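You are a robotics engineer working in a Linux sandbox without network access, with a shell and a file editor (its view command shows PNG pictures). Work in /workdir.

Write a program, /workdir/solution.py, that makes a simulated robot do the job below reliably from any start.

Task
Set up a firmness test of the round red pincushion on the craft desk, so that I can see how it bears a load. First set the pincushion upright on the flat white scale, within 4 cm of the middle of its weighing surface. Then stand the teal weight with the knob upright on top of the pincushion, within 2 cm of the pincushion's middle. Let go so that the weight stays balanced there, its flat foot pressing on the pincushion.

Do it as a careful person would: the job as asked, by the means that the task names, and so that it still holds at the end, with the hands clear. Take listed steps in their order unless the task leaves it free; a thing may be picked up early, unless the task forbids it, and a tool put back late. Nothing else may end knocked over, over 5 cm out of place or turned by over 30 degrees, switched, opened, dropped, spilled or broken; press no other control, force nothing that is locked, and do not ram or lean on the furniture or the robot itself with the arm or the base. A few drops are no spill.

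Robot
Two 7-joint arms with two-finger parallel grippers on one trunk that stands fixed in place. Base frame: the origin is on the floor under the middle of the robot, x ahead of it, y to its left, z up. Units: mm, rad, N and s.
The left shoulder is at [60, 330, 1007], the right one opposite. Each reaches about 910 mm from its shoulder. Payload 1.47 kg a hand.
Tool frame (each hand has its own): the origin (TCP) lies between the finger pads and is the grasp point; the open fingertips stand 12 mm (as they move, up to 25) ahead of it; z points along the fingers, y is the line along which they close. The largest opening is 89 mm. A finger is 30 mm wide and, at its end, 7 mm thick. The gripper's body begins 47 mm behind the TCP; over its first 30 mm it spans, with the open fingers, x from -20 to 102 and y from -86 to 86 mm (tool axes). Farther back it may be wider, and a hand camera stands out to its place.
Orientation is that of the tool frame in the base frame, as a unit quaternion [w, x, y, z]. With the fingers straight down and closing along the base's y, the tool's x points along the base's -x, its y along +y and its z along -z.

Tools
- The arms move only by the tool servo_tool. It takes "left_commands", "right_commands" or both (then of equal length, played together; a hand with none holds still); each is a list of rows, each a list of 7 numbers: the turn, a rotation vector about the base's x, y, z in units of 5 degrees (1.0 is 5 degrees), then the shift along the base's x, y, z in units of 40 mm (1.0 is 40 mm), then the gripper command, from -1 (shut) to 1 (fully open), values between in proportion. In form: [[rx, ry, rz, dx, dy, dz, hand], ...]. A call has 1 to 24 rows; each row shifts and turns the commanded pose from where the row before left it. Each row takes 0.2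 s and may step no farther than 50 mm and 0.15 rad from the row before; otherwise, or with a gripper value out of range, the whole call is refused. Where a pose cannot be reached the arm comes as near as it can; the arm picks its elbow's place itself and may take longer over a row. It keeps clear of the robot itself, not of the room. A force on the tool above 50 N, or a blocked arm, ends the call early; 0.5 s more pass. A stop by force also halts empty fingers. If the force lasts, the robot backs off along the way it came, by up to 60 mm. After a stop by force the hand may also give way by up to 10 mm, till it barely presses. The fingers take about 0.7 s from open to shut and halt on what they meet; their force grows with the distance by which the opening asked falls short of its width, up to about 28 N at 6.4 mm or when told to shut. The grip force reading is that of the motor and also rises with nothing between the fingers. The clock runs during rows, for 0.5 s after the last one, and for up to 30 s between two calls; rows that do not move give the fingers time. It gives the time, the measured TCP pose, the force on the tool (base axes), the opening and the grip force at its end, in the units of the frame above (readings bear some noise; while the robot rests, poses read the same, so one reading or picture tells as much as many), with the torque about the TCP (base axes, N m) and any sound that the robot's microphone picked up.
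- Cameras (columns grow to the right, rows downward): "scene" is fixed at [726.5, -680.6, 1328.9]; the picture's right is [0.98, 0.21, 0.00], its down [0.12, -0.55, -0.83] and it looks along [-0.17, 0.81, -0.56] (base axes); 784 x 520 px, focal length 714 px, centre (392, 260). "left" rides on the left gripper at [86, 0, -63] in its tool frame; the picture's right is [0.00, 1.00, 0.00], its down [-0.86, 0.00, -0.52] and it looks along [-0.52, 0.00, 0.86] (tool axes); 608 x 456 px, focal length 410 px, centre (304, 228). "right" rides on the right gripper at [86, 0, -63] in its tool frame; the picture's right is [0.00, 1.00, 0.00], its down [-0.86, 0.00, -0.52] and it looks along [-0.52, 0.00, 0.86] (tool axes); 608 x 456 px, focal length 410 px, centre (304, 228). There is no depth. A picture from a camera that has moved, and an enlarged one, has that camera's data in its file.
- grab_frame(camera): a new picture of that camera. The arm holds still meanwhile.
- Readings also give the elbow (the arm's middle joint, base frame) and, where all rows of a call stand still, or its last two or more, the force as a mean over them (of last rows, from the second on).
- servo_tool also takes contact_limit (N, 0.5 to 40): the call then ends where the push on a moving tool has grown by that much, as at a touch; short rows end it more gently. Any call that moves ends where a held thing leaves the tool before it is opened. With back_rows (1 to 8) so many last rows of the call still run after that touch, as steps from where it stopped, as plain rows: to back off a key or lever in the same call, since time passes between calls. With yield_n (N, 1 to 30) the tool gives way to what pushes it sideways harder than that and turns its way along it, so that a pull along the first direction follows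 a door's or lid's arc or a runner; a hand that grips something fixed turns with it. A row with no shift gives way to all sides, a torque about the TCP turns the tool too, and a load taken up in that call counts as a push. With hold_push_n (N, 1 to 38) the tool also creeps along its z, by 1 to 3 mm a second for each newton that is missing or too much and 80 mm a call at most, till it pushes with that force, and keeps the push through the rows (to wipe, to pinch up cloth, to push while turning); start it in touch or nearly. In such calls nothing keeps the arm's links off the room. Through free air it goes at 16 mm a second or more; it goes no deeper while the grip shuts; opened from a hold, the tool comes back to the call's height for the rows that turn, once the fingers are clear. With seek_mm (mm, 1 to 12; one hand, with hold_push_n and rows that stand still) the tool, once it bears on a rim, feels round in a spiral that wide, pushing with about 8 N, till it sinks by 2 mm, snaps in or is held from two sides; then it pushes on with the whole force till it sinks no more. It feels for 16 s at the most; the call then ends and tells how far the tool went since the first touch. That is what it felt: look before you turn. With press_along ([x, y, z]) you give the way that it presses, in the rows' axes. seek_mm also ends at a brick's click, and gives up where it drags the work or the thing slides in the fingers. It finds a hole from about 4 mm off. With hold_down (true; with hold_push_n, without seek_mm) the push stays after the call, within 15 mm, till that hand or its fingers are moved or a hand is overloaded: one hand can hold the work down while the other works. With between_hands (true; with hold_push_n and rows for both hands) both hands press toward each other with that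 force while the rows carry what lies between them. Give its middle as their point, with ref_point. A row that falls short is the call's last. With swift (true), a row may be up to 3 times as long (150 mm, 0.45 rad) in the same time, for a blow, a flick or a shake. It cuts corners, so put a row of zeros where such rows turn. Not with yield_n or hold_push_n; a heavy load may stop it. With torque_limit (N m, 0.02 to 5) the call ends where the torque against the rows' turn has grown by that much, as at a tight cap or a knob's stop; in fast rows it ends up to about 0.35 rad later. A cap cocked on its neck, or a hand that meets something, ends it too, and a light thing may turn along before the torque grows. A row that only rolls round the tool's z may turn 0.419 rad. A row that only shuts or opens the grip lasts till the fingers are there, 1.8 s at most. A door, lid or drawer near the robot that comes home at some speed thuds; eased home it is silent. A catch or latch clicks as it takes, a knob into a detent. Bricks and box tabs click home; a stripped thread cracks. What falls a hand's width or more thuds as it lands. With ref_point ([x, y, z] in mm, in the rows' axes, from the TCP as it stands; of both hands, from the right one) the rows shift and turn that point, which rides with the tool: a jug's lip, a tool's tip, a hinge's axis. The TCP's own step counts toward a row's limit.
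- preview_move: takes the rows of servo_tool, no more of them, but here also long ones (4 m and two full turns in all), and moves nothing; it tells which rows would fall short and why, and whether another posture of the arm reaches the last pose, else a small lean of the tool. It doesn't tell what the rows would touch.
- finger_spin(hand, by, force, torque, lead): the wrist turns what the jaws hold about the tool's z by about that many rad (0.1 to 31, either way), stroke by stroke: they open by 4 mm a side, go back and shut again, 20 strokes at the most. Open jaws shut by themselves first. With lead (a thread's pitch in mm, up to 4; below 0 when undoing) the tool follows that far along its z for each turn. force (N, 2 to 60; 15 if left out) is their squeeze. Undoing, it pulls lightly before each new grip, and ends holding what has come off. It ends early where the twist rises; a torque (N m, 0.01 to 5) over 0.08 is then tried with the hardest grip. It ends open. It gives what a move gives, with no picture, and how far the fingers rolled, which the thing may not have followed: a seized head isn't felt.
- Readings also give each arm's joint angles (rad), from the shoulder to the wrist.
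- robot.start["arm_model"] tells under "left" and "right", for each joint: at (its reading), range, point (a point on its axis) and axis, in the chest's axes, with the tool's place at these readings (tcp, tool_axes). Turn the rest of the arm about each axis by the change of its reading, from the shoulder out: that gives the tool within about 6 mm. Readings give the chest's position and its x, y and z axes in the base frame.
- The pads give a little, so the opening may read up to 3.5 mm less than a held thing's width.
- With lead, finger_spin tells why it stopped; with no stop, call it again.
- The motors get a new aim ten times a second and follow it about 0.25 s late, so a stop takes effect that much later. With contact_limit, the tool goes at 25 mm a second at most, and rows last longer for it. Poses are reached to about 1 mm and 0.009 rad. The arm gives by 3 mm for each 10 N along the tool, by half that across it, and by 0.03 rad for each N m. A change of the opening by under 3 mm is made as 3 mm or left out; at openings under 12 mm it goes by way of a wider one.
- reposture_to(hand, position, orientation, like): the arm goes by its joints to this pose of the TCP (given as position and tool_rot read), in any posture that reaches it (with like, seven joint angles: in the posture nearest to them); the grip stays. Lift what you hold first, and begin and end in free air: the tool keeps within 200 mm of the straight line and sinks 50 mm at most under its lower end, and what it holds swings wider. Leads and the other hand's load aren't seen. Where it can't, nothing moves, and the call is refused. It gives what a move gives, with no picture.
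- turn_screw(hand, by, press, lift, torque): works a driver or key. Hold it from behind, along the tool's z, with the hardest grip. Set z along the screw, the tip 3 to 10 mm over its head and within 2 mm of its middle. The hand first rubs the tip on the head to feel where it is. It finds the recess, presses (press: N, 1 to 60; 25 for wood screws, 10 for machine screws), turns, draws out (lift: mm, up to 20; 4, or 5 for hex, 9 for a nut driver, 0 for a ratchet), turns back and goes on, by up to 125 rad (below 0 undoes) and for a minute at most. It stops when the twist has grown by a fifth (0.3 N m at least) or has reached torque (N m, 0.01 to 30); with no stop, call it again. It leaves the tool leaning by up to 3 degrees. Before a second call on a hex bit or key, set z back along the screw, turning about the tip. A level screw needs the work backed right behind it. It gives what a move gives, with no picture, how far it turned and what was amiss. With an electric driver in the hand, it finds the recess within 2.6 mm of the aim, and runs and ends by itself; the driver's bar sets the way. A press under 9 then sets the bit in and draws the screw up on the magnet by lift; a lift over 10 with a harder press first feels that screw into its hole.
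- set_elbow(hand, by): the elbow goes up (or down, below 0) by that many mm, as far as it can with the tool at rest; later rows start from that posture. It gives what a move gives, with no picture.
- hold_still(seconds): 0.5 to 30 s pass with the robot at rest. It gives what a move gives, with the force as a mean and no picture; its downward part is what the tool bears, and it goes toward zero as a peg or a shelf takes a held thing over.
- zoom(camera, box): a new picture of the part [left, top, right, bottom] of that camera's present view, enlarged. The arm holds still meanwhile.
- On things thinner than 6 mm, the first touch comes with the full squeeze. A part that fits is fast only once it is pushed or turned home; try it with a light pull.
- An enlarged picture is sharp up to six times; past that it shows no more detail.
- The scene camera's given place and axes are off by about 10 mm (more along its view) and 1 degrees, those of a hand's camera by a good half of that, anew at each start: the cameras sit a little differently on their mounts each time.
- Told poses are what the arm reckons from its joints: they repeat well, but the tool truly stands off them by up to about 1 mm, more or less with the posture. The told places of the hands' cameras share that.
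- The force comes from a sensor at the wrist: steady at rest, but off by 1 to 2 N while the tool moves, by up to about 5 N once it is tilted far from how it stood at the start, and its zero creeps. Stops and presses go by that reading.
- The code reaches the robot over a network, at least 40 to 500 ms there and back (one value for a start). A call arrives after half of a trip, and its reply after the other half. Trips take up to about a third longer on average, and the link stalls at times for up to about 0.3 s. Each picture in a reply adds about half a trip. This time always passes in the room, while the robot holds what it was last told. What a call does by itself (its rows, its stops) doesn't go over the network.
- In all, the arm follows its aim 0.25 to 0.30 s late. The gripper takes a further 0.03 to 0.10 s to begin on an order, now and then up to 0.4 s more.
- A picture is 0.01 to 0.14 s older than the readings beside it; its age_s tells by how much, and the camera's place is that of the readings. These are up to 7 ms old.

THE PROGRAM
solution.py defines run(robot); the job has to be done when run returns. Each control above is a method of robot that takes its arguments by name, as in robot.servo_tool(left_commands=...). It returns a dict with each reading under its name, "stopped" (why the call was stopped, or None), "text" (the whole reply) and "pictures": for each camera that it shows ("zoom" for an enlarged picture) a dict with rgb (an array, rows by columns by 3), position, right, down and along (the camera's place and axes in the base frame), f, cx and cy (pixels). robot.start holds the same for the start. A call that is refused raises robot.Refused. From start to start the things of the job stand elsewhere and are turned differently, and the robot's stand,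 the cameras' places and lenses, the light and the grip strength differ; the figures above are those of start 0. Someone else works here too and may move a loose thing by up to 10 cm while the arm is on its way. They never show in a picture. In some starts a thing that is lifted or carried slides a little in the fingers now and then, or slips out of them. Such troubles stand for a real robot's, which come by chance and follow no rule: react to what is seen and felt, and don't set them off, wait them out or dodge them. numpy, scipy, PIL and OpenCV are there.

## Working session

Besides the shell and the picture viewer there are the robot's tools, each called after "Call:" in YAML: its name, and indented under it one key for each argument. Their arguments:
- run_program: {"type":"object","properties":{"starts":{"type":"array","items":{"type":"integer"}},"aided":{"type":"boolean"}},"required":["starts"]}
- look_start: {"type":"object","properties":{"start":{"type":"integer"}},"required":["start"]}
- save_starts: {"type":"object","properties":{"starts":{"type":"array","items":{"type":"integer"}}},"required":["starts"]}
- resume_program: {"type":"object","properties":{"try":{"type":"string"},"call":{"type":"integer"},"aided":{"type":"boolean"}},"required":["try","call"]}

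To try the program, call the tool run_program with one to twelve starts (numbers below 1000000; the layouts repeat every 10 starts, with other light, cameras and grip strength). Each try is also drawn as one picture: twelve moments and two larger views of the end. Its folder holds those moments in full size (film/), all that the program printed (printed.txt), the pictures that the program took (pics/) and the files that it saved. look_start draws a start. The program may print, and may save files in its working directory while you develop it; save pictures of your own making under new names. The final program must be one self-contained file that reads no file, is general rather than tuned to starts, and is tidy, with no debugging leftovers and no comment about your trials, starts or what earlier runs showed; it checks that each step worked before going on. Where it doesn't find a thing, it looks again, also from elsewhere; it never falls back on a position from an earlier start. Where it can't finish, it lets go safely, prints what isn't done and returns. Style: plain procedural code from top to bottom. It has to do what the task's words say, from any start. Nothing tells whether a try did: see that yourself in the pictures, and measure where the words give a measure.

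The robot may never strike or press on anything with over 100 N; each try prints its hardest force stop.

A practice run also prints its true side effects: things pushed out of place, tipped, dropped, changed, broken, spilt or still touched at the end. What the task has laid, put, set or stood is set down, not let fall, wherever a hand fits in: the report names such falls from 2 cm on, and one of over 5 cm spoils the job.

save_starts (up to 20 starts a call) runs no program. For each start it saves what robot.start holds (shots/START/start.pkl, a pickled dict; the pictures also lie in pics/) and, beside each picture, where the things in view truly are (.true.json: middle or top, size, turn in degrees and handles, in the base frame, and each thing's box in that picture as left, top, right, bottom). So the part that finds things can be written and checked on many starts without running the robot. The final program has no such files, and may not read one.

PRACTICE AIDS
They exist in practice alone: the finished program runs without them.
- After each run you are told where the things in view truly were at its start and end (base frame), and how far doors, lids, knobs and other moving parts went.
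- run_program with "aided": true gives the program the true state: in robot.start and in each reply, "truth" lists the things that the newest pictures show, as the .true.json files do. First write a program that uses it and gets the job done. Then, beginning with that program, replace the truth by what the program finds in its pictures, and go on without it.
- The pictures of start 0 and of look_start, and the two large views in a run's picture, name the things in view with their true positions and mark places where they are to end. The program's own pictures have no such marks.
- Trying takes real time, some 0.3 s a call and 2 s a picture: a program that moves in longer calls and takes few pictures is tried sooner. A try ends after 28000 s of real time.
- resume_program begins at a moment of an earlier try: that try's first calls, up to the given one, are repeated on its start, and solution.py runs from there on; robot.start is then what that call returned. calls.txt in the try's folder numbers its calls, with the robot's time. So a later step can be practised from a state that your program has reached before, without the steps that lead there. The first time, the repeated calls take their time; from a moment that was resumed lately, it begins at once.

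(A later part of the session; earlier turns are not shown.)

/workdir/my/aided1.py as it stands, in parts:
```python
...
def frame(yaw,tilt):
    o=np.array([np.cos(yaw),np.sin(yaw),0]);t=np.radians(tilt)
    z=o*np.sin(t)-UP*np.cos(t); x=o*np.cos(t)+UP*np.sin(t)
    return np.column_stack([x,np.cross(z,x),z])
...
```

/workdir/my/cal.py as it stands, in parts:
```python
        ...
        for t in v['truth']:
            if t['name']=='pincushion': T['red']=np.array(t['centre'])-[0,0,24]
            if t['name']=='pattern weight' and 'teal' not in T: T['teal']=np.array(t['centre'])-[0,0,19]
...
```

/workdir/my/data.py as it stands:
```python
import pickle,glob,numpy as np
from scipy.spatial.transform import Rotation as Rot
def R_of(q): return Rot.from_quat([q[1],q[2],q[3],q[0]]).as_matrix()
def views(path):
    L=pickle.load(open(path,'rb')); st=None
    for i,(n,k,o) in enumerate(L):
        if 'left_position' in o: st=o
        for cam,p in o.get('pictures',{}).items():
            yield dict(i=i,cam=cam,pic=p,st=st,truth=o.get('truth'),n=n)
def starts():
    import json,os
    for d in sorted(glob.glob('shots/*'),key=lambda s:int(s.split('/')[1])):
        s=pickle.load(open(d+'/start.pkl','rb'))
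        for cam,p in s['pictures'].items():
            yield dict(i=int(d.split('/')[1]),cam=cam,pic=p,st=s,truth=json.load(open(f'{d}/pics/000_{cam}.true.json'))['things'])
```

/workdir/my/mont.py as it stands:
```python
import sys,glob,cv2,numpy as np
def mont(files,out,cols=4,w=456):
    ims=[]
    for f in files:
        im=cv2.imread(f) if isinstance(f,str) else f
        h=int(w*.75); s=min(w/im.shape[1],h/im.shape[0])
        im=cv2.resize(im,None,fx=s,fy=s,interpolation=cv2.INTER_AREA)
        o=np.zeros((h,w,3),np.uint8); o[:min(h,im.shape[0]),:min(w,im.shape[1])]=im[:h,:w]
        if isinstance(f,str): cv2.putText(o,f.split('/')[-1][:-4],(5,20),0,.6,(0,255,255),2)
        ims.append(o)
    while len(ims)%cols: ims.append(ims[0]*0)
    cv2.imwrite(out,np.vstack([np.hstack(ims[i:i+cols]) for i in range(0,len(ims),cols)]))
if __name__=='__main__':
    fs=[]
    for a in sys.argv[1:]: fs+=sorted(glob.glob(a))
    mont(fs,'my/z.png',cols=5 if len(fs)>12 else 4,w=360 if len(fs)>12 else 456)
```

View /workdir/my/z.png

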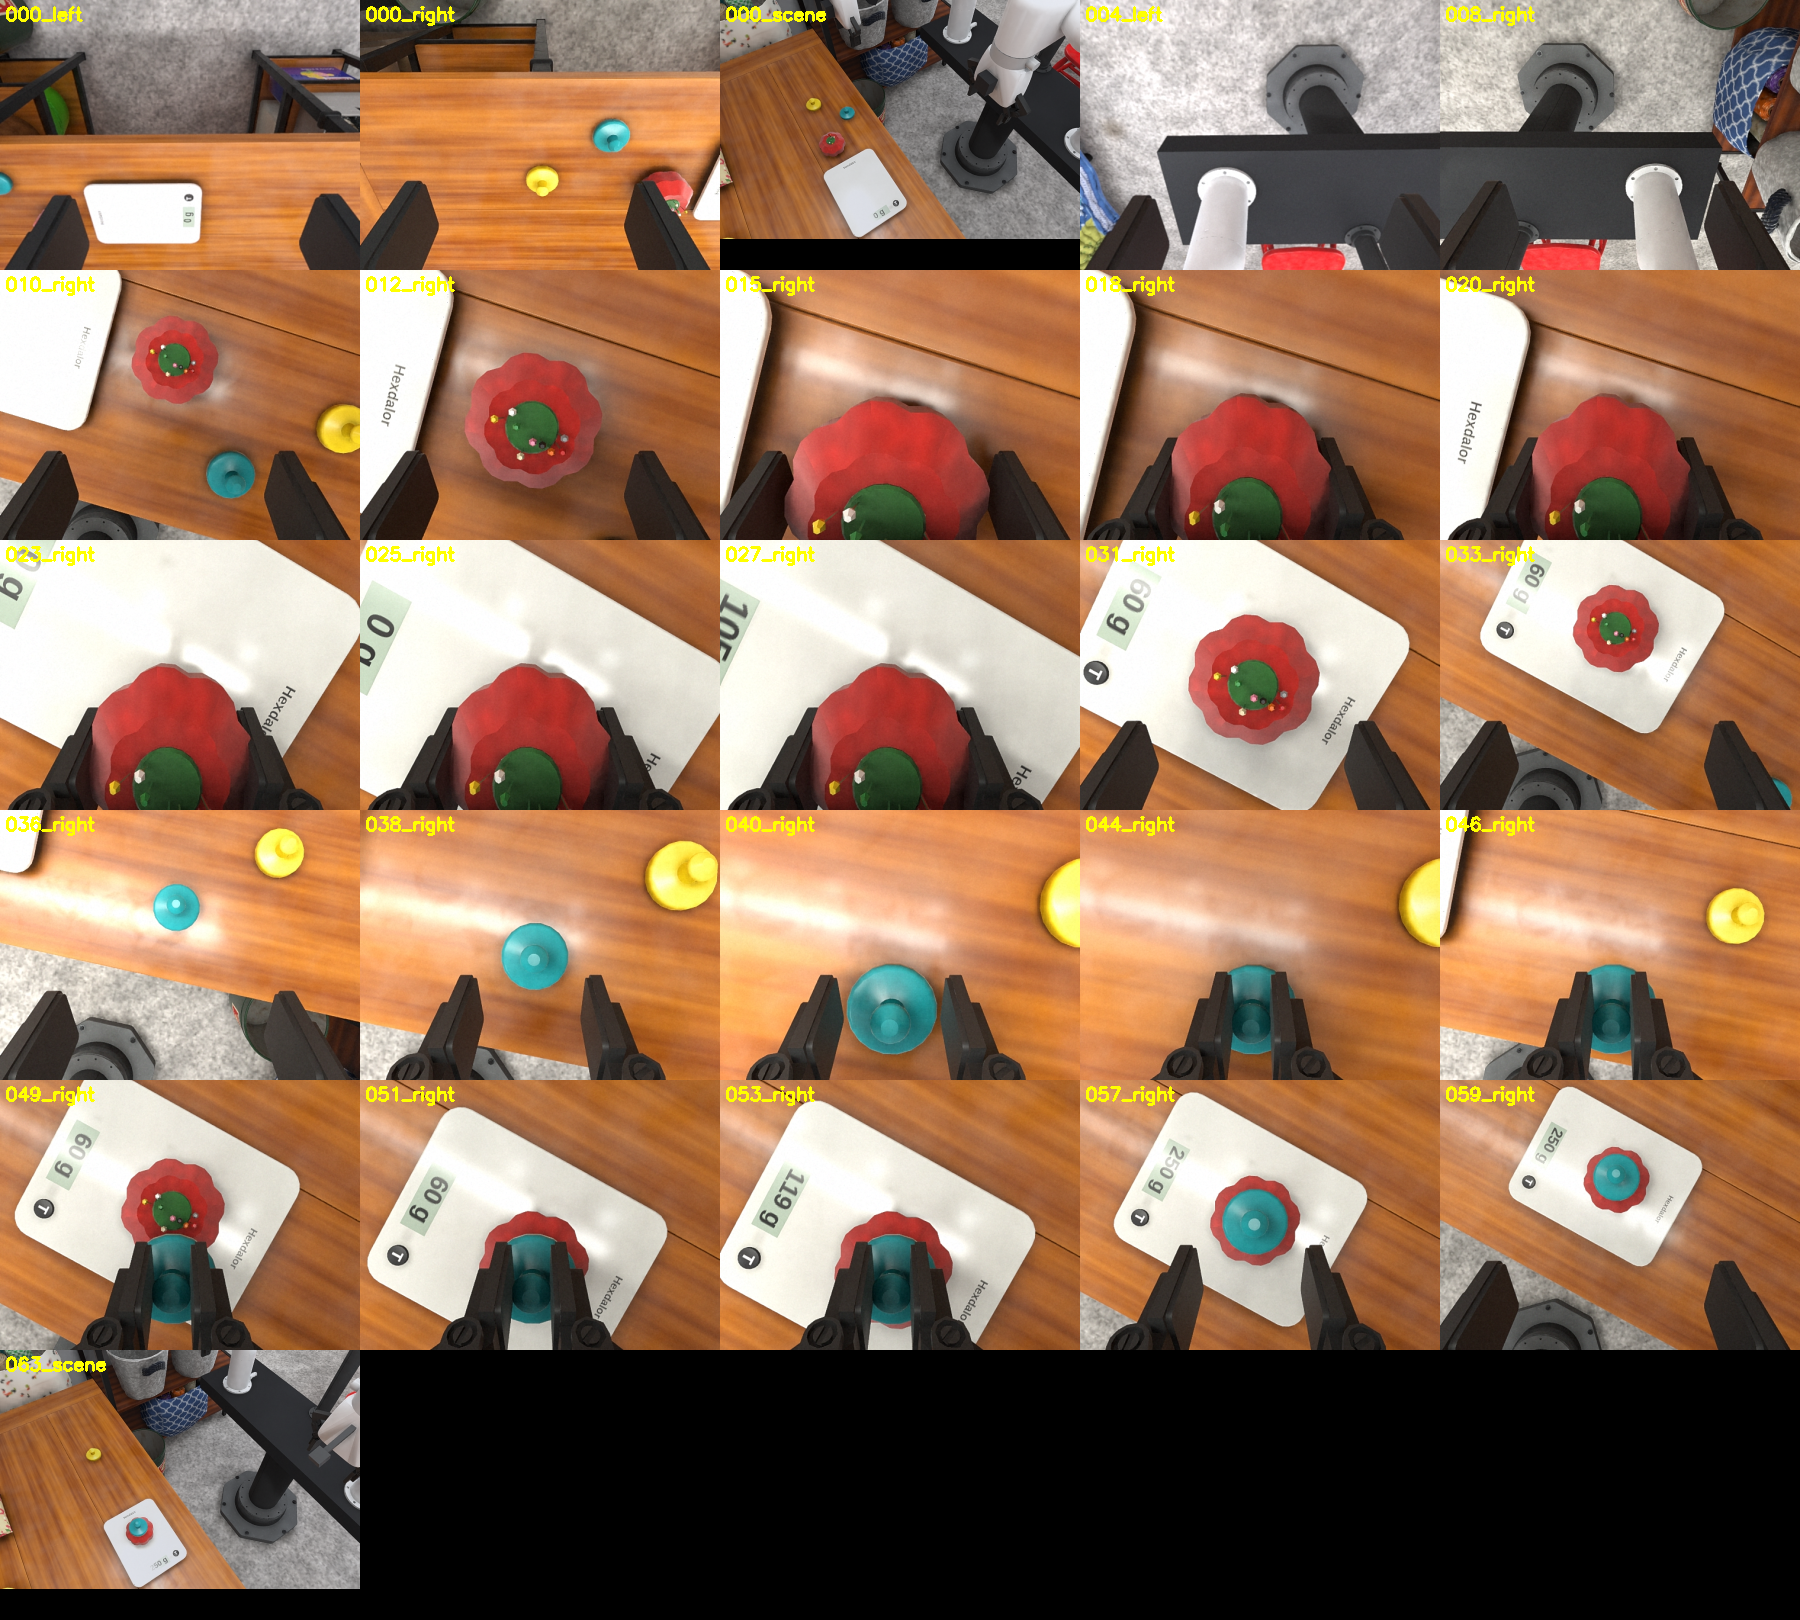

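```bash
mkdir -p /workdir/my/src; cd /workdir/my/src; cat > p1_head.py <<'EOF'
"""Stand the red pincushion on the white scale, then stand the teal weight on the pincushion.

Lengths are in mm and places in the base frame. A round thing is known by its foot (the middle
of its underside) and its axis. Every round of the work begins with a look at how things stand,
so a thing that has been moved or has slipped out of the hand is found and taken again.
"""
from types import SimpleNamespace as Record

import cv2
import numpy as np
from scipy.optimize import least_squares
from scipy.spatial.transform import Rotation

UP = np.array([0.0, 0.0, 1.0])
FLAT = np.array([1.0, 1.0, 0.0])
FINGERS_DOWN = np.diag([1.0, -1.0, -1.0])

# The things. Each profile lists (radius, height) pairs of one convex part. A thing is gripped
# at grip_height on its axis by the point "pad" of the tool frame.
CUSHION = dict(name="pincushion", colour="red", radius=38.4, height=48.0,
               profiles=[[(24, 0), (38.4, 16.7), (38.4, 33.3), (24, 48)]],
               grip_height=30.0, pad=(0.0, 0.0, 0.0), opening=89.0, closing=55.0, held=(45.0, 80.0))
WEIGHT = dict(name="teal weight", colour="teal", radius=25.1, height=38.0,
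              profiles=[[(23.6, 0), (25.1, 2), (25.1, 8.8), (22.1, 11.3), (8, 15)],
                        [(7.5, 14), (6, 30)], [(6, 28), (9, 31), (4, 38)]],
              grip_height=31.5, pad=(-6.0, 0.0, 16.0), opening=50.0, closing=0.0, held=(9.0, 26.0))
OTHER_WEIGHT = dict(WEIGHT, name="yellow weight", colour="yellow")
CUSHION_LEAF = [(12.7, 48.2)]
SCALE_HALF = np.array([110.0, 85.0])
SCALE_HEIGHT = 18.0
PAN_OFFSET = 18.0        # from the scale's middle to the pan's, away from the display

# The robot.
OPEN = 89.0
TOOL_LENGTH = 247.0      # from the wrist's middle to the TCP
WRIST_OFFSET = 76.0
ARM_LENGTH = 649.0
FARTHEST = 960.0         # things farther than this from both shoulders are none of the job's
PARK = np.array([360.0, 250.0, 1085.0])

# The work.
ROUNDS = 20
NEARBY = 130.0           # how far from its last place a thing is looked for first
TRAVEL_HEIGHT = 165.0    # of the empty hand over the desk
CARRY_GAP = 20.0         # between a carried thing and whatever it passes
PAN_TOLERANCE = 22.0
STACK_TOLERANCE = 11.0
UPRIGHT = np.radians(10)
TOPPLED = np.radians(55)


# ---------------------------------------------------------------- geometry

def rings(profile, count=32):
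    """Points on the body of revolution with these (radius, height) pairs."""
    angle = np.linspace(0, 2 * np.pi, count, endpoint=False)
    return np.vstack([np.column_stack([r * np.cos(angle), r * np.sin(angle), np.full(count, z)])
                      for r, z in profile])


def heading(angle):
    return np.array([np.cos(angle), np.sin(angle), 0.0])


def bearing(vector):
    return np.arctan2(vector[1], vector[0])


def wrap(angle):
    return (angle + np.pi) % (2 * np.pi) - np.pi


def span(vectors):
    """Length as seen from above."""
    return np.linalg.norm(vectors[..., :2], axis=-1)


def lean(axis):
    return np.arccos(np.clip(axis[2], -1, 1))


def leaning(axis):
    """The shortest rotation that turns an upright thing's axis into this one."""
    return Rotation.from_rotvec(lean(axis) * heading(bearing(axis) + np.pi / 2)).as_matrix()


def tool_axes(yaw, tilt, roll=0.0):
    """Fingers down and the camera toward yaw, then the fingertips tilted toward yaw."""
    return Rotation.from_euler("ZYX", [yaw, -tilt, roll]).as_matrix() @ FINGERS_DOWN


def middle(thing):
    return thing.foot + thing.axis * thing.height / 2


def body(thing, foot, axis):
    return foot + np.vstack(thing.parts) @ leaning(axis).T


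def finger_points(width, side):
    """Corners of one finger with its links, in the tool frame."""
    tip = np.interp(width, [20, 58, OPEN], [25, 21, 12])
    return np.array([[x, side * (width / 2 + y), z] for x in (-15, 15)
                     for z, thickness in ((tip, 7), (tip - 18, 15), (-25, 32), (-47, 41))
                     for y in (0, thickness)])


def pan_middle(job):
    return job.scale.middle - PAN_OFFSET * heading(job.scale.angle)


def nearest_hand(job, place):
    return min(job.hands, key=lambda hand: span(place - hand.shoulder))


EOF
cat > p2_see.py <<'EOF'
# ---------------------------------------------------------------- pictures

def grow(mask, size):
    return cv2.dilate(mask, np.ones((size, size), np.uint8))


def colour_masks(rgb):
    smooth = cv2.GaussianBlur(rgb, (0, 0), 1).astype(np.float32) / 255
    hue, saturation, value = cv2.split(cv2.cvtColor(smooth, cv2.COLOR_RGB2HSV))
    masks = dict(red=((hue > 340) | (hue < 11)) & (saturation > 0.3) & (value > 0.1),
                 wood=(hue > 12) & (hue < 38) & (saturation > 0.3) & (value > 0.2),
                 yellow=(hue > 41) & (hue < 66) & (saturation > 0.4) & (value > 0.2),
                 green=(hue > 85) & (hue < 150) & (saturation > 0.2) & (value > 0.1),
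                 teal=(hue > 160) & (hue < 210) & (saturation > 0.25) & (value > 0.08),
                 white=(saturation < 0.2) & (value > 0.5))
    masks["dark"] = value < 0.55 * (np.median(value[masks["wood"]]) if masks["wood"].any() else 0.5)
    kernel = np.ones((3, 3), np.uint8)
    return {name: cv2.morphologyEx(mask.astype(np.uint8), cv2.MORPH_OPEN, kernel)
            for name, mask in masks.items()}


def project(view, points):
    local = (points - view.position) @ view.axes
    return view.centre + view.f * local[..., :2] / np.maximum(local[..., 2:], 1.0)


def shows(view, colour, points):
    """For each point: whether it is in sight, and whether it shows this colour there."""
    pixels = np.round(project(view, points)).astype(int)
    column = np.clip(pixels[..., 0], 0, view.blind.shape[1] - 1)
    row = np.clip(pixels[..., 1], 0, view.blind.shape[0] - 1)
    in_sight = view.blind[row, column] == 0
    return in_sight, in_sight & (view.masks[colour][row, column] > 0)


def off_outline(view, parts, pixels):
    """Signed distance of the pixels from the joint outline of convex parts, given by their points."""
    distances = []
    for part in parts:
        corners = project(view, part)
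        hull = corners[cv2.convexHull(corners.astype(np.float32), returnPoints=False)[:, 0]]
        edges = np.roll(hull, -1, axis=0) - hull
        normals = edges[:, ::-1] * [1, -1] / np.maximum(span(edges), 1e-9)[:, None]
        distances.append((pixels @ normals.T - (hull * normals).sum(axis=1)).max(axis=1))
    return np.min(distances, axis=0)


def picture_axes(picture):
    return np.column_stack([picture["right"], picture["down"], picture["along"]])


def mounted(hand, error):
    """The hand's camera in the tool frame, with the mount's error (shift, turn) put right."""
    told = hand.camera
    return Record(position=told.position + error[:3], f=told.f, centre=told.centre,
                  axes=Rotation.from_rotvec(error[3:] / 100).as_matrix() @ told.axes)


def calibrate(hand, masks):
    """Find the mount's error from the edges of the open fingers; keep the best-founded result."""
    fingers = [np.array([[x * half, side * y, z] for x in (-1, 1) for y in (44.3, 50.5)
                         for half, z in ((13.5, 12.2), (15.3, 10.4), (15.3, -30))]) for side in (-1, 1)]
    solid = grow(cv2.erode(masks["dark"], np.ones((13, 13), np.uint8)), 21)
    backed = grow((masks["wood"] | masks["white"]) & (1 - masks["dark"]), 5)
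    edge = masks["dark"] - cv2.erode(masks["dark"], cv2.getStructuringElement(cv2.MORPH_CROSS, (3, 3)))
    edges = np.argwhere((edge & solid & backed)[:-4])[::3, ::-1].astype(float)
    error = hand.mount_error
    for gate in (40, 10, 3):
        camera = mounted(hand, error)
        left, right = project(camera, np.array([[15, -51.5, 0], [15, 51.5, 0]]))[:, 0]
        inner = (edges[:, 0] > left) & (edges[:, 0] < right)
        pixels = edges[inner & (np.abs(off_outline(camera, fingers, edges)) < gate)]
        error = least_squares(lambda e: np.r_[off_outline(mounted(hand, e), fingers, pixels),
                                              e * [0.75, 0.75, 0.75, 6, 6, 6]],
                              error, loss="soft_l1", max_nfev=30).x
    on_right = np.count_nonzero(pixels[:, 0] > (left + right) / 2)
    support = min(on_right, len(pixels) - on_right)
    if support > hand.support:
        hand.mount_error, hand.support = error, support


def make_view(job, camera, picture):
    """A picture's colour masks, its camera, and where the border or a finger hides the room."""
    view = Record(position=np.array(picture["position"], float), axes=picture_axes(picture),
                  f=picture["f"], centre=np.array([picture["cx"], picture["cy"]]),
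                  masks=colour_masks(picture["rgb"]), blind=np.ones(picture["rgb"].shape[:2], np.uint8))
    view.blind[3:-3, 3:-3] = 0
    for hand in job.hands:
        if hand.name == camera:
            width = job.readings[f"{camera}_width"]
            if width > OPEN - 1.5:
                calibrate(hand, view.masks)
            true = mounted(hand, hand.mount_error)
            tool = view.axes @ hand.camera.axes.T
            view.position = view.position + tool @ (true.position - hand.camera.position)
            view.axes = tool @ true.axes
            for side in (-1, 1):
                hull = cv2.convexHull(project(true, finger_points(width, side)).astype(np.int32))
                cv2.fillConvexPoly(view.blind, hull, 1)
                cv2.polylines(view.blind, [hull], True, 1, 17)
    job.views.append(view)
    return view


def look(job, camera):
    return make_view(job, camera, job.robot.grab_frame(camera=camera)["pictures"][camera])


# ---------------------------------------------------------------- finding things in pictures

def spread(pixels, count):
    return pixels[np.linspace(0, len(pixels) - 1, count).astype(int)].astype(float)


def fit(thing, sightings, foot, axis, level_doubt, may_lean=False):
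    """Move the thing's shape onto the outlines seen. Gives foot, axis and the misfit in mm."""
    centre, turned = foot + axis * thing.height / 2, leaning(axis)
    leaf = rings(CUSHION_LEAF)

    def pose(change):
        rotation = turned @ Rotation.from_rotvec([*change[3:] / 30, 0]).as_matrix() if may_lean else turned
        return centre + change[:3] - rotation[:, 2] * thing.height / 2, rotation

    def misses(change):
        base, rotation = pose(change)
        found = []
        for seen in sightings:
            scale = (base - seen.view.position) @ seen.view.axes[:, 2] / seen.view.f
            parts = [base + part @ rotation.T for part in thing.parts]
            found.append(scale * off_outline(seen.view, parts, seen.outline))
            if seen.leaf is not None:
                found.append(scale * off_outline(seen.view, [base + leaf @ rotation.T], seen.leaf))
        return np.concatenate(found)

    doubt = np.array([100, 100, level_doubt, 30, 30][:5 if may_lean else 3])
    change = least_squares(lambda c: np.r_[misses(c), 2 * c / doubt], np.zeros(len(doubt)),
                           loss="soft_l1", f_scale=0.7, max_nfev=30, xtol=1e-3).x
    base, rotation = pose(change)
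    return base, rotation[:, 2], np.mean(np.minimum(np.abs(misses(change)), 10))


def sightings_of(job, thing, view, near=None):
    """Patches in the picture that may be the thing (at about the place near), the likeliest first."""
    hidden = view.blind | grow(view.masks["teal"], 9) if thing is job.cushion else view.blind
    ground = view.masks["wood"] | view.masks["white"] | view.masks["red"] * (thing is not job.cushion)
    level = job.desk if near is None else near[2]
    found = []
    for contour in cv2.findContours(view.masks[thing.colour], cv2.RETR_EXTERNAL, cv2.CHAIN_APPROX_NONE)[0]:
        outline = contour[hidden[contour[:, 0, 1], contour[:, 0, 0]] == 0, 0]
        if len(outline) < 40 or cv2.contourArea(contour) < 150:
            continue
        centre, radius = cv2.minEnclosingCircle(contour)
        ray = view.axes @ [*(centre - view.centre) / view.f, 1]
        sized = view.f * thing.radius / radius
        depth = sized if level is None else (level + thing.height / 2 - view.position[2]) / min(ray[2], -0.05)
        foot = view.position + depth * ray - UP * thing.height / 2
        if not 0.65 < depth / sized < 1.45 or span(foot - nearest_hand(job, foot).shoulder) > FARTHEST:
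            continue
        if near is not None and span(foot - near) > NEARBY:
            continue
        patch = cv2.fillConvexPoly(np.zeros_like(hidden), cv2.convexHull(contour), 1)
        around = (grow(patch, 21) > grow(patch, 9)) & (view.blind == 0)
        leaves = cv2.findContours(view.masks["green"] & patch, cv2.RETR_EXTERNAL, cv2.CHAIN_APPROX_NONE)[0]
        leaf = max(leaves, key=cv2.contourArea, default=None) if thing is job.cushion else None
        has_leaf = leaf is not None and cv2.contourArea(leaf) > 0.025 * np.pi * radius ** 2
        seen = Record(view=view, outline=spread(outline, 48), leaf=spread(leaf[:, 0], 16) if has_leaf else None,
                      whole=len(outline) / len(contour))
        seen.foot, _, seen.misfit = fit(thing, [seen], foot, UP, 100 if level is None else 20)
        seen.cost = seen.misfit + 6 * (1 - ground[around].sum() / max(around.sum(), 1))
        if near is None and thing is job.cushion and not has_leaf:
            seen.cost += 2
        if seen.cost < (5.5 if near is None else 9):
            found.append(seen)
    return sorted(found, key=lambda seen: seen.cost)


def locate_in_pair(job, thing, views, near):
    """Place and lean of the thing from two pictures. False unless they agree with its shape."""
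    sightings = [seen for view in views for seen in sightings_of(job, thing, view, near)[:1]]
    if len(sightings) < 2 or min(seen.whole for seen in sightings) < 0.4:
        return False
    centre = np.mean([seen.foot for seen in sightings], axis=0) + UP * thing.height / 2
    fits = [fit(thing, sightings, centre - UP * thing.height / 2, UP, 60, may_lean=True)]
    if fits[0][2] > 0.8 or lean(fits[0][1]) > UPRIGHT:
        for tip in np.radians([35, 120]):
            for turn in np.radians(range(0, 360, 60)):
                axis = UP * np.cos(tip) + heading(turn) * np.sin(tip)
                fits.append(fit(thing, sightings, centre - axis * thing.height / 2, axis, 60, may_lean=True))
    foot, axis, misfit = min(fits, key=lambda one: one[2] + 0.05 * lean(one[1]))
    if misfit > 2.2:
        return False
    if lean(axis) < UPRIGHT:
        foot, axis, _ = fit(thing, sightings, foot, UP, 60)
    thing.foot, thing.axis, thing.measured = foot, axis, True
    return True


def relocate(job, thing, view):
    """Bring the thing's place up to date from one near picture. Gives its shift, or None if unseen."""
    for seen in sightings_of(job, thing, view, thing.foot):
        start = seen.foot * FLAT + UP * thing.foot[2]
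        foot, _, misfit = fit(thing, [seen], start, thing.axis, 4)
        if misfit < 2.2 and seen.whole > 0.3:
            shift, thing.foot = np.linalg.norm(foot - thing.foot), foot
            return shift
    return None


def notice(job, view, busy=None):
    """Note the things that stand plainly in the picture and have not been measured lately."""
    for thing in job.things:
        if thing is not busy and not thing.measured:
            for seen in sightings_of(job, thing, view, thing.foot)[:1]:
                if seen.misfit < 1.8 and seen.whole > 0.75 and seen.cost < 3.5:
                    thing.foot, thing.axis = seen.foot, UP


def match_scale(job, views, cell=5.0):
    """The best place for a white rectangle of the scale's size with wood around it."""
    known = job.scale
    centre, size = (np.array([600.0, 0.0]), (500, 1000)) if known is None else (known.middle, (260, 260))
    xs, ys = (centre[i] + np.arange(-size[i], size[i] + 1, cell) for i in (0, 1))
    grid = np.stack(np.meshgrid(xs, ys, job.desk + SCALE_HEIGHT, indexing="ij"), axis=-1)[:, :, 0]
    white = np.mean([1.0 * shows(view, "white", grid)[1] - shows(view, "wood", grid)[1] for view in views], axis=0)
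    offsets = np.stack(np.meshgrid(*[np.arange(-165, 166, cell)] * 2, indexing="ij"), axis=-1)
    best = None
    for turn in np.radians(np.arange(-90, 90, 3) if known is None else np.arange(-45, 46, 3)):
        angle = turn + (known.angle if known else 0)
        gap = (np.abs(offsets @ tool_axes(angle, 0)[:2, :2]) - SCALE_HALF).max(axis=-1)
        inside, border = np.clip(0.5 - gap / cell, 0, 1), np.clip(0.5 - (gap - 25) / cell, 0, 1)
        border -= inside
        inner = cv2.filter2D(white, -1, inside / inside.sum(), borderType=cv2.BORDER_CONSTANT)
        outer = cv2.filter2D(white, -1, -border / border.sum(), borderType=cv2.BORDER_CONSTANT)
        score = np.minimum(inner, outer) + inner + outer
        if known:
            score = inner + outer - span(grid - known.middle) / 2500 - abs(turn) / 15
        at = np.unravel_index(score.argmax(), score.shape)
        if best is None or score[at] > best.score:
            best = Record(score=score[at], middle=grid[at], angle=angle, inner=inner[at], outer=outer[at],
                          measured=False)
    return best


def display_side(scale, view):
    """Above 0 if the display and the button lie toward the scale's angle, below 0 if opposite."""
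    along, across = np.meshgrid(np.arange(72, 101, 2), np.arange(-70, 71, 2))
    marked = []
    for angle in (scale.angle, scale.angle + np.pi):
        strip = scale.middle + np.outer(along, heading(angle)) + np.outer(across, heading(angle + np.pi / 2))
        in_sight, plain = shows(view, "white", strip)
        marked.append(np.count_nonzero(in_sight & ~plain) / max(np.count_nonzero(in_sight), 1))
    return marked[0] - marked[1]


EOF
cat > p9_begin.py <<'EOF'
def make_hand(start, name, side):
    model, picture = start["arm_model"][name], start["pictures"][name]
    tool = rotation_of(start[f"{name}_tool_rot"])
    camera = Record(position=tool.T @ np.subtract(picture["position"], start[f"{name}_position"]),
                    axes=tool.T @ picture_axes(picture), f=picture["f"],
                    centre=np.array([picture["cx"], picture["cy"]]))
    return Record(name=name, side=side, camera=camera, mount_error=np.zeros(6), support=20, parked=False,
                  home=np.array(start[f"{name}_position"]),
                  shoulder=np.add(start["chest position"], model["point"][1] @ np.array(start["chest axes"])),
                  roll_sense=-np.sign(np.dot(model["axis"][6], tool[:, 2])))


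def make_job(robot):
    cushion, weight, other = (Record(**kind, parts=[rings(profile) for profile in kind["profiles"]],
                                     foot=None, axis=UP, measured=False)
                              for kind in (CUSHION, WEIGHT, OTHER_WEIGHT))
    return Record(robot=robot, readings=robot.start, views=[], desk=None, scale=None,
                  hands=[make_hand(robot.start, "left", 1), make_hand(robot.start, "right", -1)],
                  cushion=cushion, weight=weight, things=[cushion, weight, other])


EOF
cd /workdir; cat > my/lib.py <<'EOF'
import sys,pickle,glob,json,time; sys.path.insert(0,'my')
from data import R_of
import data
from mont import mont
for f in ('p1_head','p2_see','p9_begin'): exec(compile(open(f'my/src/{f}.py').read(),f,'exec'))
rotation_of=R_of
np.set_printoptions(precision=1,suppress=True,linewidth=170)
def truth_of(T):
    o={}
    for t in T:
        if t['name']=='pincushion': o['c']=np.array(t['centre'])-24*UP
        if t['name']=='pattern weight' and 'w' not in o: o['w']=np.array(t['centre'])-19*UP
        if t['name']=='yarn scale pan': o['pan']=np.array(t['top'])
    return o
EOF
cat > my/e1.py <<'EOF'
exec(open('my/lib.py').read())
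for i in range(20):
    s=pickle.load(open(f'shots/{i}/start.pkl','rb')); T=truth_of(json.load(open(f'shots/{i}/pics/000_scene.true.json'))['things'])
    job=make_job(Record(start=s)); t0=time.time()
    V={c:make_view(job,c,p) for c,p in s['pictures'].items()}
    v=V['scene']; out=[]
    S=sightings_of(job,job.cushion,v); out.append('c '+' | '.join(f"{x.foot-T['c']} {x.misfit:.1f} {x.cost:.1f}" for x in S)); job.desk=S[0].foot[2]
    S=sightings_of(job,job.weight,v); out.append('w '+' | '.join(f"{x.foot-T['w']} {x.misfit:.1f} {x.cost:.1f}" for x in S))
    S=sightings_of(job,job.things[2],v); out.append('y '+' | '.join(f"{x.foot.round()} {x.misfit:.1f} {x.cost:.1f}" for x in S))
    sc=match_scale(job,[v]); d=display_side(sc,v)
    if d<0: sc.angle+=np.pi
    job.scale=sc; out.append(f"s {pan_middle(job)-T['pan']} {np.degrees(sc.angle):.0f} in {sc.inner:.2f} out {sc.outer:.2f} d {d:.2f}")
    print(i,'  '.join(out),[h.support for h in job.hands],round(time.time()-t0,1))
EOF
export OMP_NUM_THREADS=1 OPENBLAS_NUM_THREADS=1; python my/e1.py
```

```text
0 c [6.3 8.3 1.1] 2.4 2.6  w [  2.   29.  -23.3] 0.4 0.4  y [ 705. -212.  742.] 0.8 1.4  s [5.  7.  1.1] 90 in 0.95 out 0.76 d -0.06 [np.int64(63), np.int64(55)] 0.7
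1 c [-11.2   6.3  -4.9] 1.4 1.4 | [-1015.7  1350.6  -290.3] 2.4 4.8  w [-54.4  16.4 -59.3] 0.5 0.5  y [648. -59. 695.] 3.1 3.1  s [-15.    7.   -4.9] 90 in 0.94 out 0.89 d -0.12 [20, np.int64(55)] 0.7
2 c [ 6.1 -9.1 34.3] 1.2 1.2 | [ 265.1 -223.1  645.3] 0.4 4.5 | [ 260.  -212.2  640.4] 0.2 5.5  w [-31.5  18.  -14.7] 0.5 0.5  y [ 604. -217.  753.] 0.6 0.6  s [ 19.1 -10.   34.3] 87 in 0.90 out 0.38 d 0.03 [np.int64(57), np.int64(60)] 0.8
3 c [ -0.8 -10.8   1.4] 3.2 3.2 | [ 294.9 -372.4  668.2] 0.1 5.0 | [ 285.9 -372.3  665.1] 0.1 5.1 | [ 327.7 -406.9  621.1] 0.2 5.2 | [ 157.4 -395.9  599.2] 0.4 5.2 | [ 315.  -440.1  642.6] 0.7 5.4  w [-18.1  -3.5 -14.6] 0.4 0.4  y [ 676. -213.  735.] 0.7 0.7  s [ -0.9 -14.    1.4] 87 in 0.93 out 0.89 d 0.07 [np.int64(51), np.int64(59)] 0.8
4 c [ 8.3  6.  -1.6] 2.5 4.5 | [-713.9 -109.6  642.6] 0.2 5.2  w [ 40.7 -15.8 -20.2] 0.4 0.4  y [738. 384. 751.] 0.6 0.6  s [ 5.7  4.3 -1.6] 135 in 0.97 out 0.78 d -0.12 [np.int64(36), np.int64(22)] 0.7
5 c [  8.8 -15.2 -61. ] 1.4 1.4  w [  -4.9  -56.9 -107.8] 0.7 0.7  y [ 855. -290.  702.] 0.7 0.7  s [ 11. -10. -61.] 90 in 0.99 out 0.54 d -0.06 [np.int64(56), np.int64(49)] 0.7
6 c [ 251.8 -582.8  548. ] 0.1 4.0 | [ 218.2 -549.8  596. ] 0.2 4.7 | [ 13.8  12.9 -14.9] 2.8 4.9  w   y   s [  98.  -696.1  548. ] -3 in 0.03 out 0.05 d 0.76 [np.int64(60), np.int64(69)] 0.7
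7 c [  9.4  -6.1 -12.6] 1.3 1.3  w [  2.6 -30.1 -47.8] 0.6 0.6  y [ 757. -317.  733.] 0.4 0.4  s [ 10.   -7.  -12.6] 90 in 0.96 out 0.77 d -0.05 [np.int64(43), np.int64(60)] 0.7
8 c [ 114.8 -499.7  447. ] 0.2 3.6 | [ 245.9 -457.3  563.3] 0.1 5.1  w   y [ 957. -178. 1244.] 2.5 4.0 | [ 985. -274. 1258.] 2.5 4.2  s [ 190.9 -546.   447. ] 93 in 0.18 out 0.19 d -0.30 [np.int64(66), np.int64(50)] 0.7
9 c [ 13.6 -26.5 -47.3] 1.1 1.1  w [  8.2 -63.4 -71.3] 0.6 0.6  y [ 754. -289.  733.] 0.5 0.5  s [  7.  -20.  -47.3] 90 in 0.99 out 0.51 d -0.04 [np.int64(59), np.int64(61)] 0.6
10 c [  8.5 -10.3   8.1] 1.2 1.3 | [ 211.3 -415.3  595.4] 0.1 4.2  w [-23.9  12.3 -33.8] 0.6 0.6  y [ 697. -237.  751.] 0.3 0.3  s [ 10.  -13.    8.1] 90 in 0.90 out 0.91 d -0.06 [np.int64(48), np.int64(61)] 0.8
11 c [13.8 -7.7  5.5] 2.6 2.6  w [-11.6 -34.1 -22.8] 0.6 0.6  y [702. -87. 753.] 0.6 0.6  s [5.  2.  5.5] 90 in 0.95 out 0.78 d -0.08 [np.int64(39), np.int64(60)] 0.6
12 c [-13.6  -6.5  -4.1] 2.9 3.0  w [-25.7  14.6 -30.2] 0.4 0.4  y [ 614. -228.  752.] 0.4 0.4  s [-19.1 -10.   -4.1] 93 in 0.94 out 0.59 d -0.09 [np.int64(64), np.int64(61)] 0.7
13 c [ 311.2 -434.6  622.6] 0.0 2.0 | [ 217.6 -421.4  612.6] 0.3 2.7 | [-7.5 11.6 -6. ] 3.3 3.3 | [ 278.5 -430.7  617.3] 0.1 4.0 | [ 259.6 -426.3  612.6] 0.1 4.1 | [ 261.4 -326.9  633.3] 0.3 5.4  w   y   s [ 272.7 -657.4  622.6] 66 in 0.01 out 0.01 d 0.63 [np.int64(75), np.int64(40)] 0.7
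14 c [ 5.8 -2.2  6.9] 3.0 3.1  w [ 20.9 -12.4 -25.6] 0.3 0.3  y [  10.  680. 1545.] 0.2 1.8  s [ 5.7 -0.7  6.9] 135 in 0.96 out 0.92 d -0.07 [np.int64(53), 20] 0.7
15 c [ -6.2  13.3 -35.3] 3.5 3.5  w [ -8.9  16.9 -48.7] 0.3 1.7  y [ 841. -256.  721.] 0.4 0.4  s [ -9.   15.  -35.3] 90 in 0.95 out 0.85 d -0.12 [np.int64(63), np.int64(55)] 0.7
16 c [-8.7  7.3 -2.7] 0.9 0.9 | [300.4 523.8 545.8] 0.3 4.6  w [-28.9 -25.8 -24.4] 0.7 0.9  y [ 806. -226.  749.] 0.6 1.1  s [-4.9 10.  -2.7] 87 in 0.97 out 0.76 d 0.11 [20, np.int64(61)] 0.7
17 c [-6.1  8.5 -2.7] 2.5 2.5 | [401.4 344.5 552.8] 0.3 4.3 | [370.2 416.9 565.3] 0.1 4.4  w [-42.3 -22.2 -36.7] 0.5 0.5  y [ 718. -319.  732.] 0.6 0.6  s [-5.9  8.  -2.7] 87 in 0.95 out 0.83 d 0.12 [np.int64(56), np.int64(56)] 0.7
18 c [ 8.3 -9.9  0.3] 2.7 3.8 | [ 117.9 -558.6  570.1] 0.1 4.1 | [ 145.3 -580.5  521.4] 0.1 4.5  w [ -4.7  16.9 -27.9] 0.4 0.4  y [ 699. -122.  742.] 1.8 1.8  s [ 10.  -16.    0.3] 90 in 0.92 out 0.87 d -0.09 [np.int64(58), np.int64(62)] 0.8
19 c [ 7.2 -1.4 14.7] 1.3 1.3  w [ -9.5 -36.3 -27. ] 0.5 0.5  y [ 738. -301.  734.] 0.5 0.5  s [ 2.  -5.  14.7] 90 in 0.92 out 0.89 d -0.07 [np.int64(53), np.int64(58)] 0.7
```

```bash
cd /workdir; cat > my/e2.py <<'EOF'
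exec(open('my/lib.py').read())
ims=[]
for i in range(20):
    s=pickle.load(open(f'shots/{i}/start.pkl','rb')); T=truth_of(json.load(open(f'shots/{i}/pics/000_scene.true.json'))['things'])
    job=make_job(Record(start=s)); p=s['pictures']['scene']; v=make_view(job,'scene',p)
    for k,th in (('c',job.cushion),('w',job.weight)):
        S=sightings_of(job,th,v,T[k])
        c=project(v,T[k]+UP*20) if not S else S[0].outline.mean(0)
        r=70 if k=='c' else 45
        M=np.array([[110/r,0,110-c[0]*110/r],[0,110/r,110-c[1]*110/r]])
        im=cv2.warpAffine(p['rgb'][...,::-1],M,(220,220),flags=cv2.INTER_CUBIC)
        for x in S[:1]:
            for q in list(x.outline)+(list(x.leaf) if x.leaf is not None else []): cv2.circle(im,tuple(np.round(M@[*q,1]).astype(int)),1,(255,255,0),-1)
            cv2.putText(im,f'{i} {x.misfit:.1f}',(5,20),0,.6,(255,255,255),2)
        ims.append(im)
cv2.imwrite('my/z.png',np.vstack([np.hstack(ims[i:i+8]) for i in range(0,40,8)]))
EOF
export OMP_NUM_THREADS=1 OPENBLAS_NUM_THREADS=1; python my/e2.py
```

```text
(no output)
```

View /workdir/my/z.png

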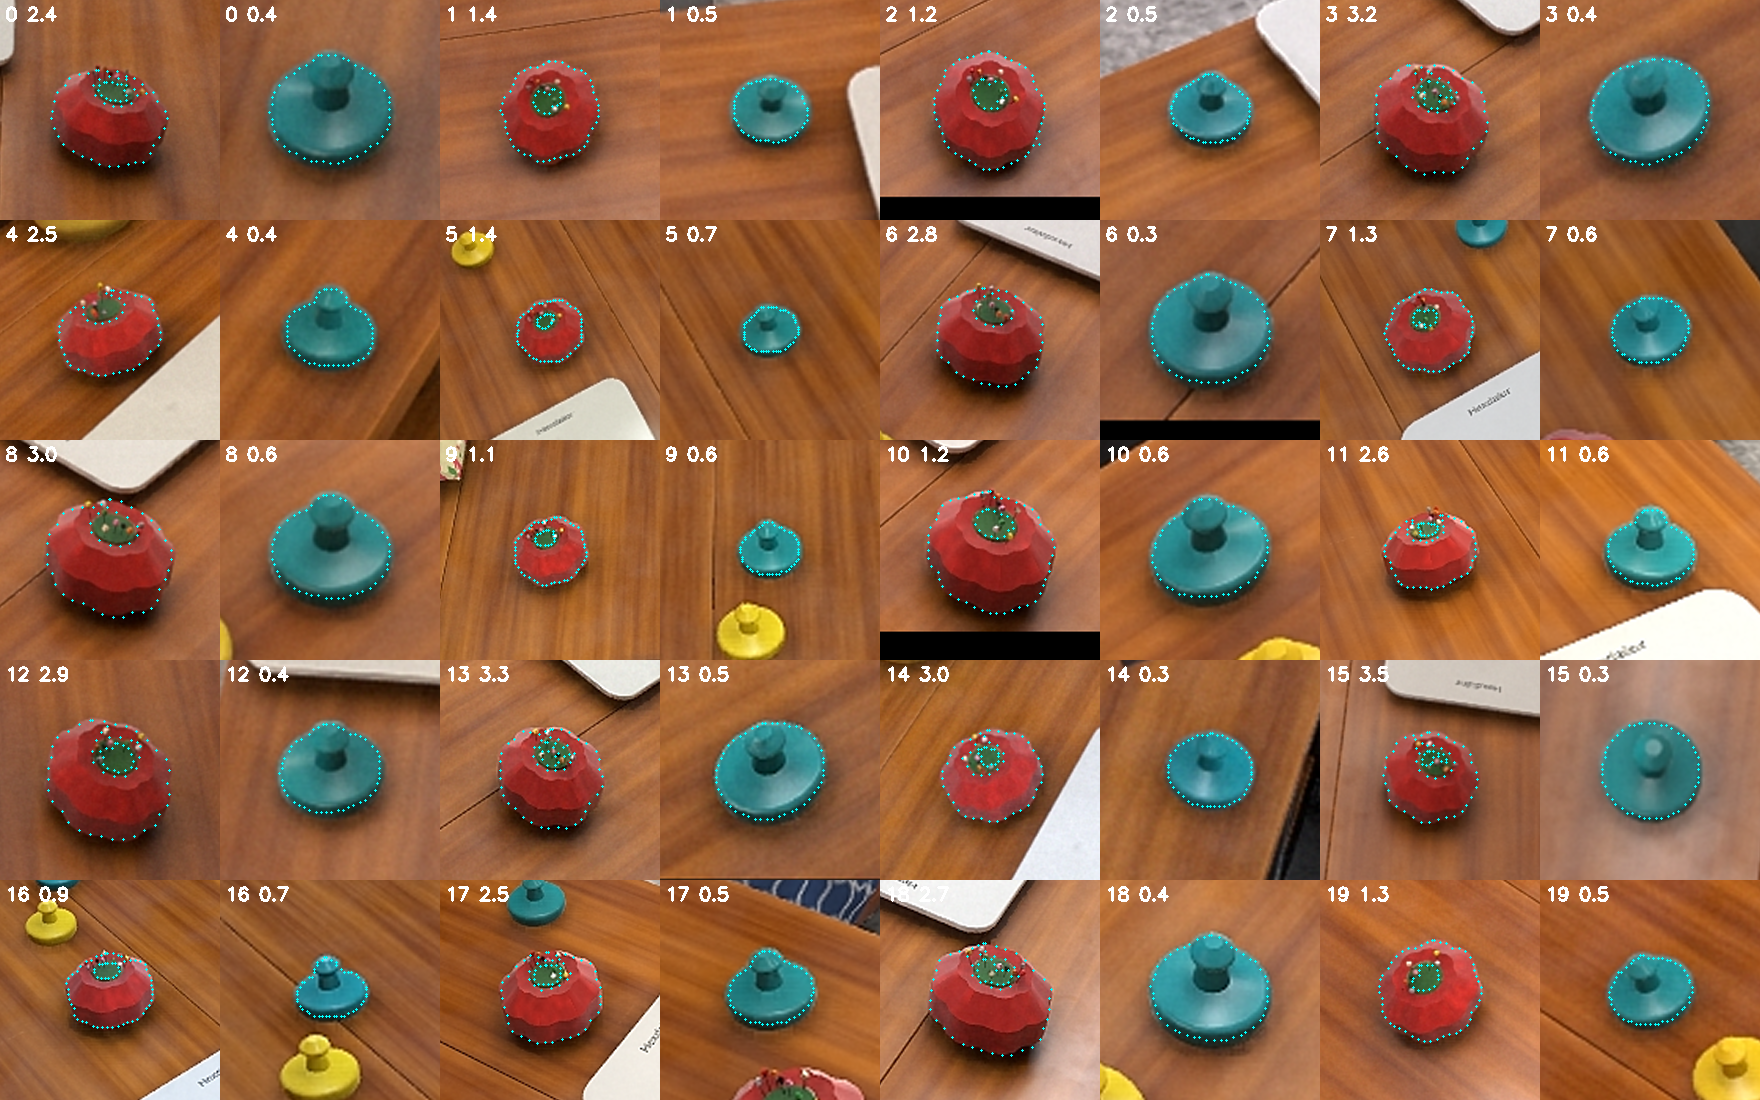

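```bash
cd /workdir; python - <<'EOF'
import re
p='my/src/p2_see.py'; s=open(p).read()
a=s.index('def spread('); b=s.index('def locate_in_pair(')
s=s[:a]+'''def outer_edge(contour, hidden, count):
    """Pixels spread over the contour's outer edge where nothing hides it, and the share left in sight."""
    radius = cv2.minEnclosingCircle(contour)[1]
    band = cv2.polylines(np.zeros_like(hidden), [cv2.convexHull(contour)], True, 1, int(radius / 6) + 2)
    edge = contour[band[contour[:, 0, 1], contour[:, 0, 0]] > 0, 0]
    free = edge[hidden[edge[:, 1], edge[:, 0]] == 0]
    if len(free) < count:
        return None, 0.0
    return free[np.linspace(0, len(free) - 1, count).astype(int)].astype(float), len(free) / len(edge)


def patches(mask, least_area):
    contours = cv2.findContours(mask, cv2.RETR_EXTERNAL, cv2.CHAIN_APPROX_NONE)[0]
    return [contour for contour in contours if cv2.contourArea(contour) >= least_area]


def fit(thing, sightings, foot, axis, level_doubt, may_lean=False):
    """Move the thing's shape onto the outlines seen. Gives foot, axis and the misfit in mm."""
    centre, turned = foot + axis * thing.height / 2, leaning(axis)
    leaf = rings(CUSHION_LEAF)

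    def pose(change):
        rotation = turned @ Rotation.from_rotvec([*change[3:] / 30, 0]).as_matrix() if may_lean else turned
        return centre + change[:3] - rotation[:, 2] * thing.height / 2, rotation

    def misses(change):
        base, rotation = pose(change)
        parts, found = [base + part @ rotation.T for part in thing.parts], []
        for seen in sightings:
            pixel = (centre - seen.view.position) @ seen.view.axes[:, 2] / seen.view.f
            found.append(pixel * (off_outline(seen.view, parts, seen.outline) + thing.fringe))
            if seen.leaf is not None:
                found.append(pixel * (off_outline(seen.view, [base + leaf @ rotation.T], seen.leaf) + LEAF_FRINGE))
        return np.concatenate(found)

    doubt = np.array([100, 100, level_doubt, 30, 30][:5 if may_lean else 3])
    change = least_squares(lambda c: np.r_[misses(c), 2 * c / doubt], np.zeros(len(doubt)),
                           loss="soft_l1", f_scale=0.7, max_nfev=30, xtol=1e-3).x
    base, rotation = pose(change)
    return base, rotation[:, 2], np.mean(np.minimum(np.abs(misses(change)), 10))


def sightings_of(job, thing, view, near=None):
    """Patches in the picture that may be the thing (at about the place near), the likeliest first."""
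    is_cushion = thing is job.cushion
    hidden = view.blind | grow(view.masks["teal"], 9) if is_cushion else view.blind
    ground = view.masks["wood"] | view.masks["white"] | (0 if is_cushion else view.masks["red"])
    level = job.desk if near is None else near[2]
    found = []
    for contour in patches(view.masks[thing.colour], 150):
        centre, radius = cv2.minEnclosingCircle(contour)
        ray = view.axes @ [*(centre - view.centre) / view.f, 1]
        sized = view.f * thing.radius / (radius + thing.fringe)
        depth = sized if level is None else (level + thing.height / 2 - view.position[2]) / min(ray[2], -0.05)
        foot = view.position + depth * ray - UP * thing.height / 2
        if not 0.6 < depth / sized < 1.5 or span(foot - nearest_hand(job, foot).shoulder) > FARTHEST:
            continue
        if near is not None and span(foot - near) > NEARBY:
            continue
        outline, whole = outer_edge(contour, hidden, 40)
        if outline is None:
            continue
        patch = cv2.fillConvexPoly(np.zeros_like(hidden), cv2.convexHull(contour), 1)
        leaves = patches(view.masks["green"] & patch, 0.08 * radius ** 2) if is_cushion else []
        leaf = outer_edge(max(leaves, key=cv2.contourArea), hidden, 12)[0] if leaves else None
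        seen = Record(view=view, outline=outline, leaf=leaf, whole=whole)
        seen.foot, _, seen.misfit = fit(thing, [seen], foot, UP, 100 if level is None else 15)
        around = (grow(patch, 21) > grow(patch, 9)) & (view.blind == 0)
        seen.cost = seen.misfit + 6 * (1 - ground[around].sum() / max(around.sum(), 1))
        if is_cushion and near is None and leaf is None:
            seen.cost += 2
        if seen.cost < (5.5 if near is None else 9):
            found.append(seen)
    return sorted(found, key=lambda seen: seen.cost)


'''+s[b:]
s=s.replace("(hue > 85) & (hue < 150) & (saturation > 0.2) & (value > 0.1)","(hue > 68) & (hue < 155) & (saturation > 0.17) & (value > 0.08)")
open(p,'w').write(s)
p='my/src/p1_head.py'; s=open(p).read()
s=s.replace('radius=38.4, height=48.0,','radius=38.4, height=48.0, fringe=0.0,').replace('radius=25.1, height=38.0,','radius=25.1, height=38.0, fringe=0.0,').replace('CUSHION_LEAF = [(12.7, 48.2)]','CUSHION_LEAF = [(12.7, 48.2)]\nLEAF_FRINGE = 0.0')
open(p,'w').write(s)
EOF
cat > my/e3.py <<'EOF'
exec(open('my/lib.py').read())
# gather sightings with truth from the logs; report calibration repeatability
G=[]
for s in (1,2,3,5,6,7,8,9,10):
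    L=pickle.load(open(f'runs/005_start{s}/log.pkl','rb')); job=make_job(Record(start=L[0][2])); job.desk=760.
    E={'left':[],'right':[]}
    for v in data.views(f'runs/005_start{s}/log.pkl'):
        if v['cam']=='scene' or v['st'][v['cam']+'_width']<88: continue
        h=make_hand(L[0][2],v['cam'],1); calibrate(h,colour_masks(v['pic']['rgb'])); E[v['cam']].append(np.r_[h.mount_error,h.support])
    for c in E:
        e=np.array(E[c]); g=e[e[:,6]>40]
        if len(g): print(s,c,len(e),len(g),'mean',g.mean(0),'sd',np.round(g.std(0),2))
    for v in data.views(f'runs/005_start{s}/log.pkl'):
        job.readings=v['st']; V=make_view(job,v['cam'],v['pic']); w=v['st'].get(v['cam']+'_width',89)
        if v['cam']=='scene' or w<45 or 55<w<80: continue
        T=truth_of(v['truth'])
        if s==1: T.pop('w',None)
        if s==1 and v['i']>50: continue
        for k,th in (('c',job.cushion),('w',job.weight)):
            if k in T:
                for x in sightings_of(job,th,V,T[k])[:1]:
                    x.view=Record(position=V.position,axes=V.axes,f=V.f,centre=V.centre)
                    G.append((s,v['i'],v['cam'],k,T[k],x))
pickle.dump(G,open('my/G.pkl','wb')); print(len(G))
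EOF
export OMP_NUM_THREADS=1 OPENBLAS_NUM_THREADS=1; time python my/e3.py
```

```text
1 right 7 5 mean [-6.3  1.9  1.4  0.   0.  -0.1 56.6] sd [0.1 0.1 0.1 0.1 0.  0.1 1. ]
2 left 4 1 mean [-6.8  2.3  4.4 -0.   0.  -0.  57. ] sd [0. 0. 0. 0. 0. 0. 0.]
2 right 7 3 mean [-0.3 -4.4  1.9 -0.1  0.1  0.1 54.7] sd [0.  0.1 0.1 0.1 0.  0.  5. ]
3 left 2 1 mean [-10.5   0.7  15.6  -0.1  -0.    0.2  51. ] sd [0. 0. 0. 0. 0. 0. 0.]
3 right 11 3 mean [ 4.4 -0.9  4.3  0.3  0.1 -0.2 56.7] sd [0.  0.1 0.1 0.1 0.  0.  1.7]
5 left 9 7 mean [ 0.7 -1.3 -8.3 -0.2  0.  -0.1 62.9] sd [0.1 0.1 0.3 0.1 0.  0.1 7.3]
5 right 2 1 mean [-5.6  1.5  5.3  0.1  0.  -1.1 49. ] sd [0. 0. 0. 0. 0. 0. 0.]
6 left 9 6 mean [-5.4 -2.2 -1.8  0.1 -0.  -0.2 58.5] sd [0.1 0.1 0.1 0.1 0.  0.1 1.3]
6 right 9 6 mean [-5.  -0.7  1.2  0.2 -0.  -0.  62. ] sd [0.1 0.  0.  0.1 0.  0.  9.1]
7 left 2 1 mean [-9.3 -4.8 10.   0.3  0.   0.6 43. ] sd [0. 0. 0. 0. 0. 0. 0.]
7 right 9 5 mean [-3.2  3.5 -2.1 -0.  -0.1 -0.  52.8] sd [0.1 0.1 0.1 0.1 0.  0.1 5.9]
8 left 10 6 mean [-0.7 -1.2 -7.6  0.4 -0.  -0.7 61.3] sd [0.1 0.2 0.2 0.2 0.  0.1 7.7]
8 right 2 1 mean [-1.1  2.5  1.8 -0.1 -0.   0.1 50. ] sd [0. 0. 0. 0. 0. 0. 0.]
9 left 2 1 mean [-5.4  2.6 -1.5 -1.1 -0.   0.4 59. ] sd [0. 0. 0. 0. 0. 0. 0.]
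9 right 9 7 mean [-1.5  1.2  0.8 -0.2  0.1 -0.  56.7] sd [0.1 0.1 0.1 0.1 0.  0.  6.5]
10 left 8 1 mean [-0.9 -6.2  0.2  0.8  0.  -0.1 48. ] sd [0. 0. 0. 0. 0. 0. 0.]
10 right 11 7 mean [ 5.  -1.7 -3.5 -0.4  0.   0.2 51.4] sd [0.1 0.2 0.1 0.1 0.  0.1 6.1]
165
real	0m9.319s
user	0m8.917s
sys	0m0.808s
```

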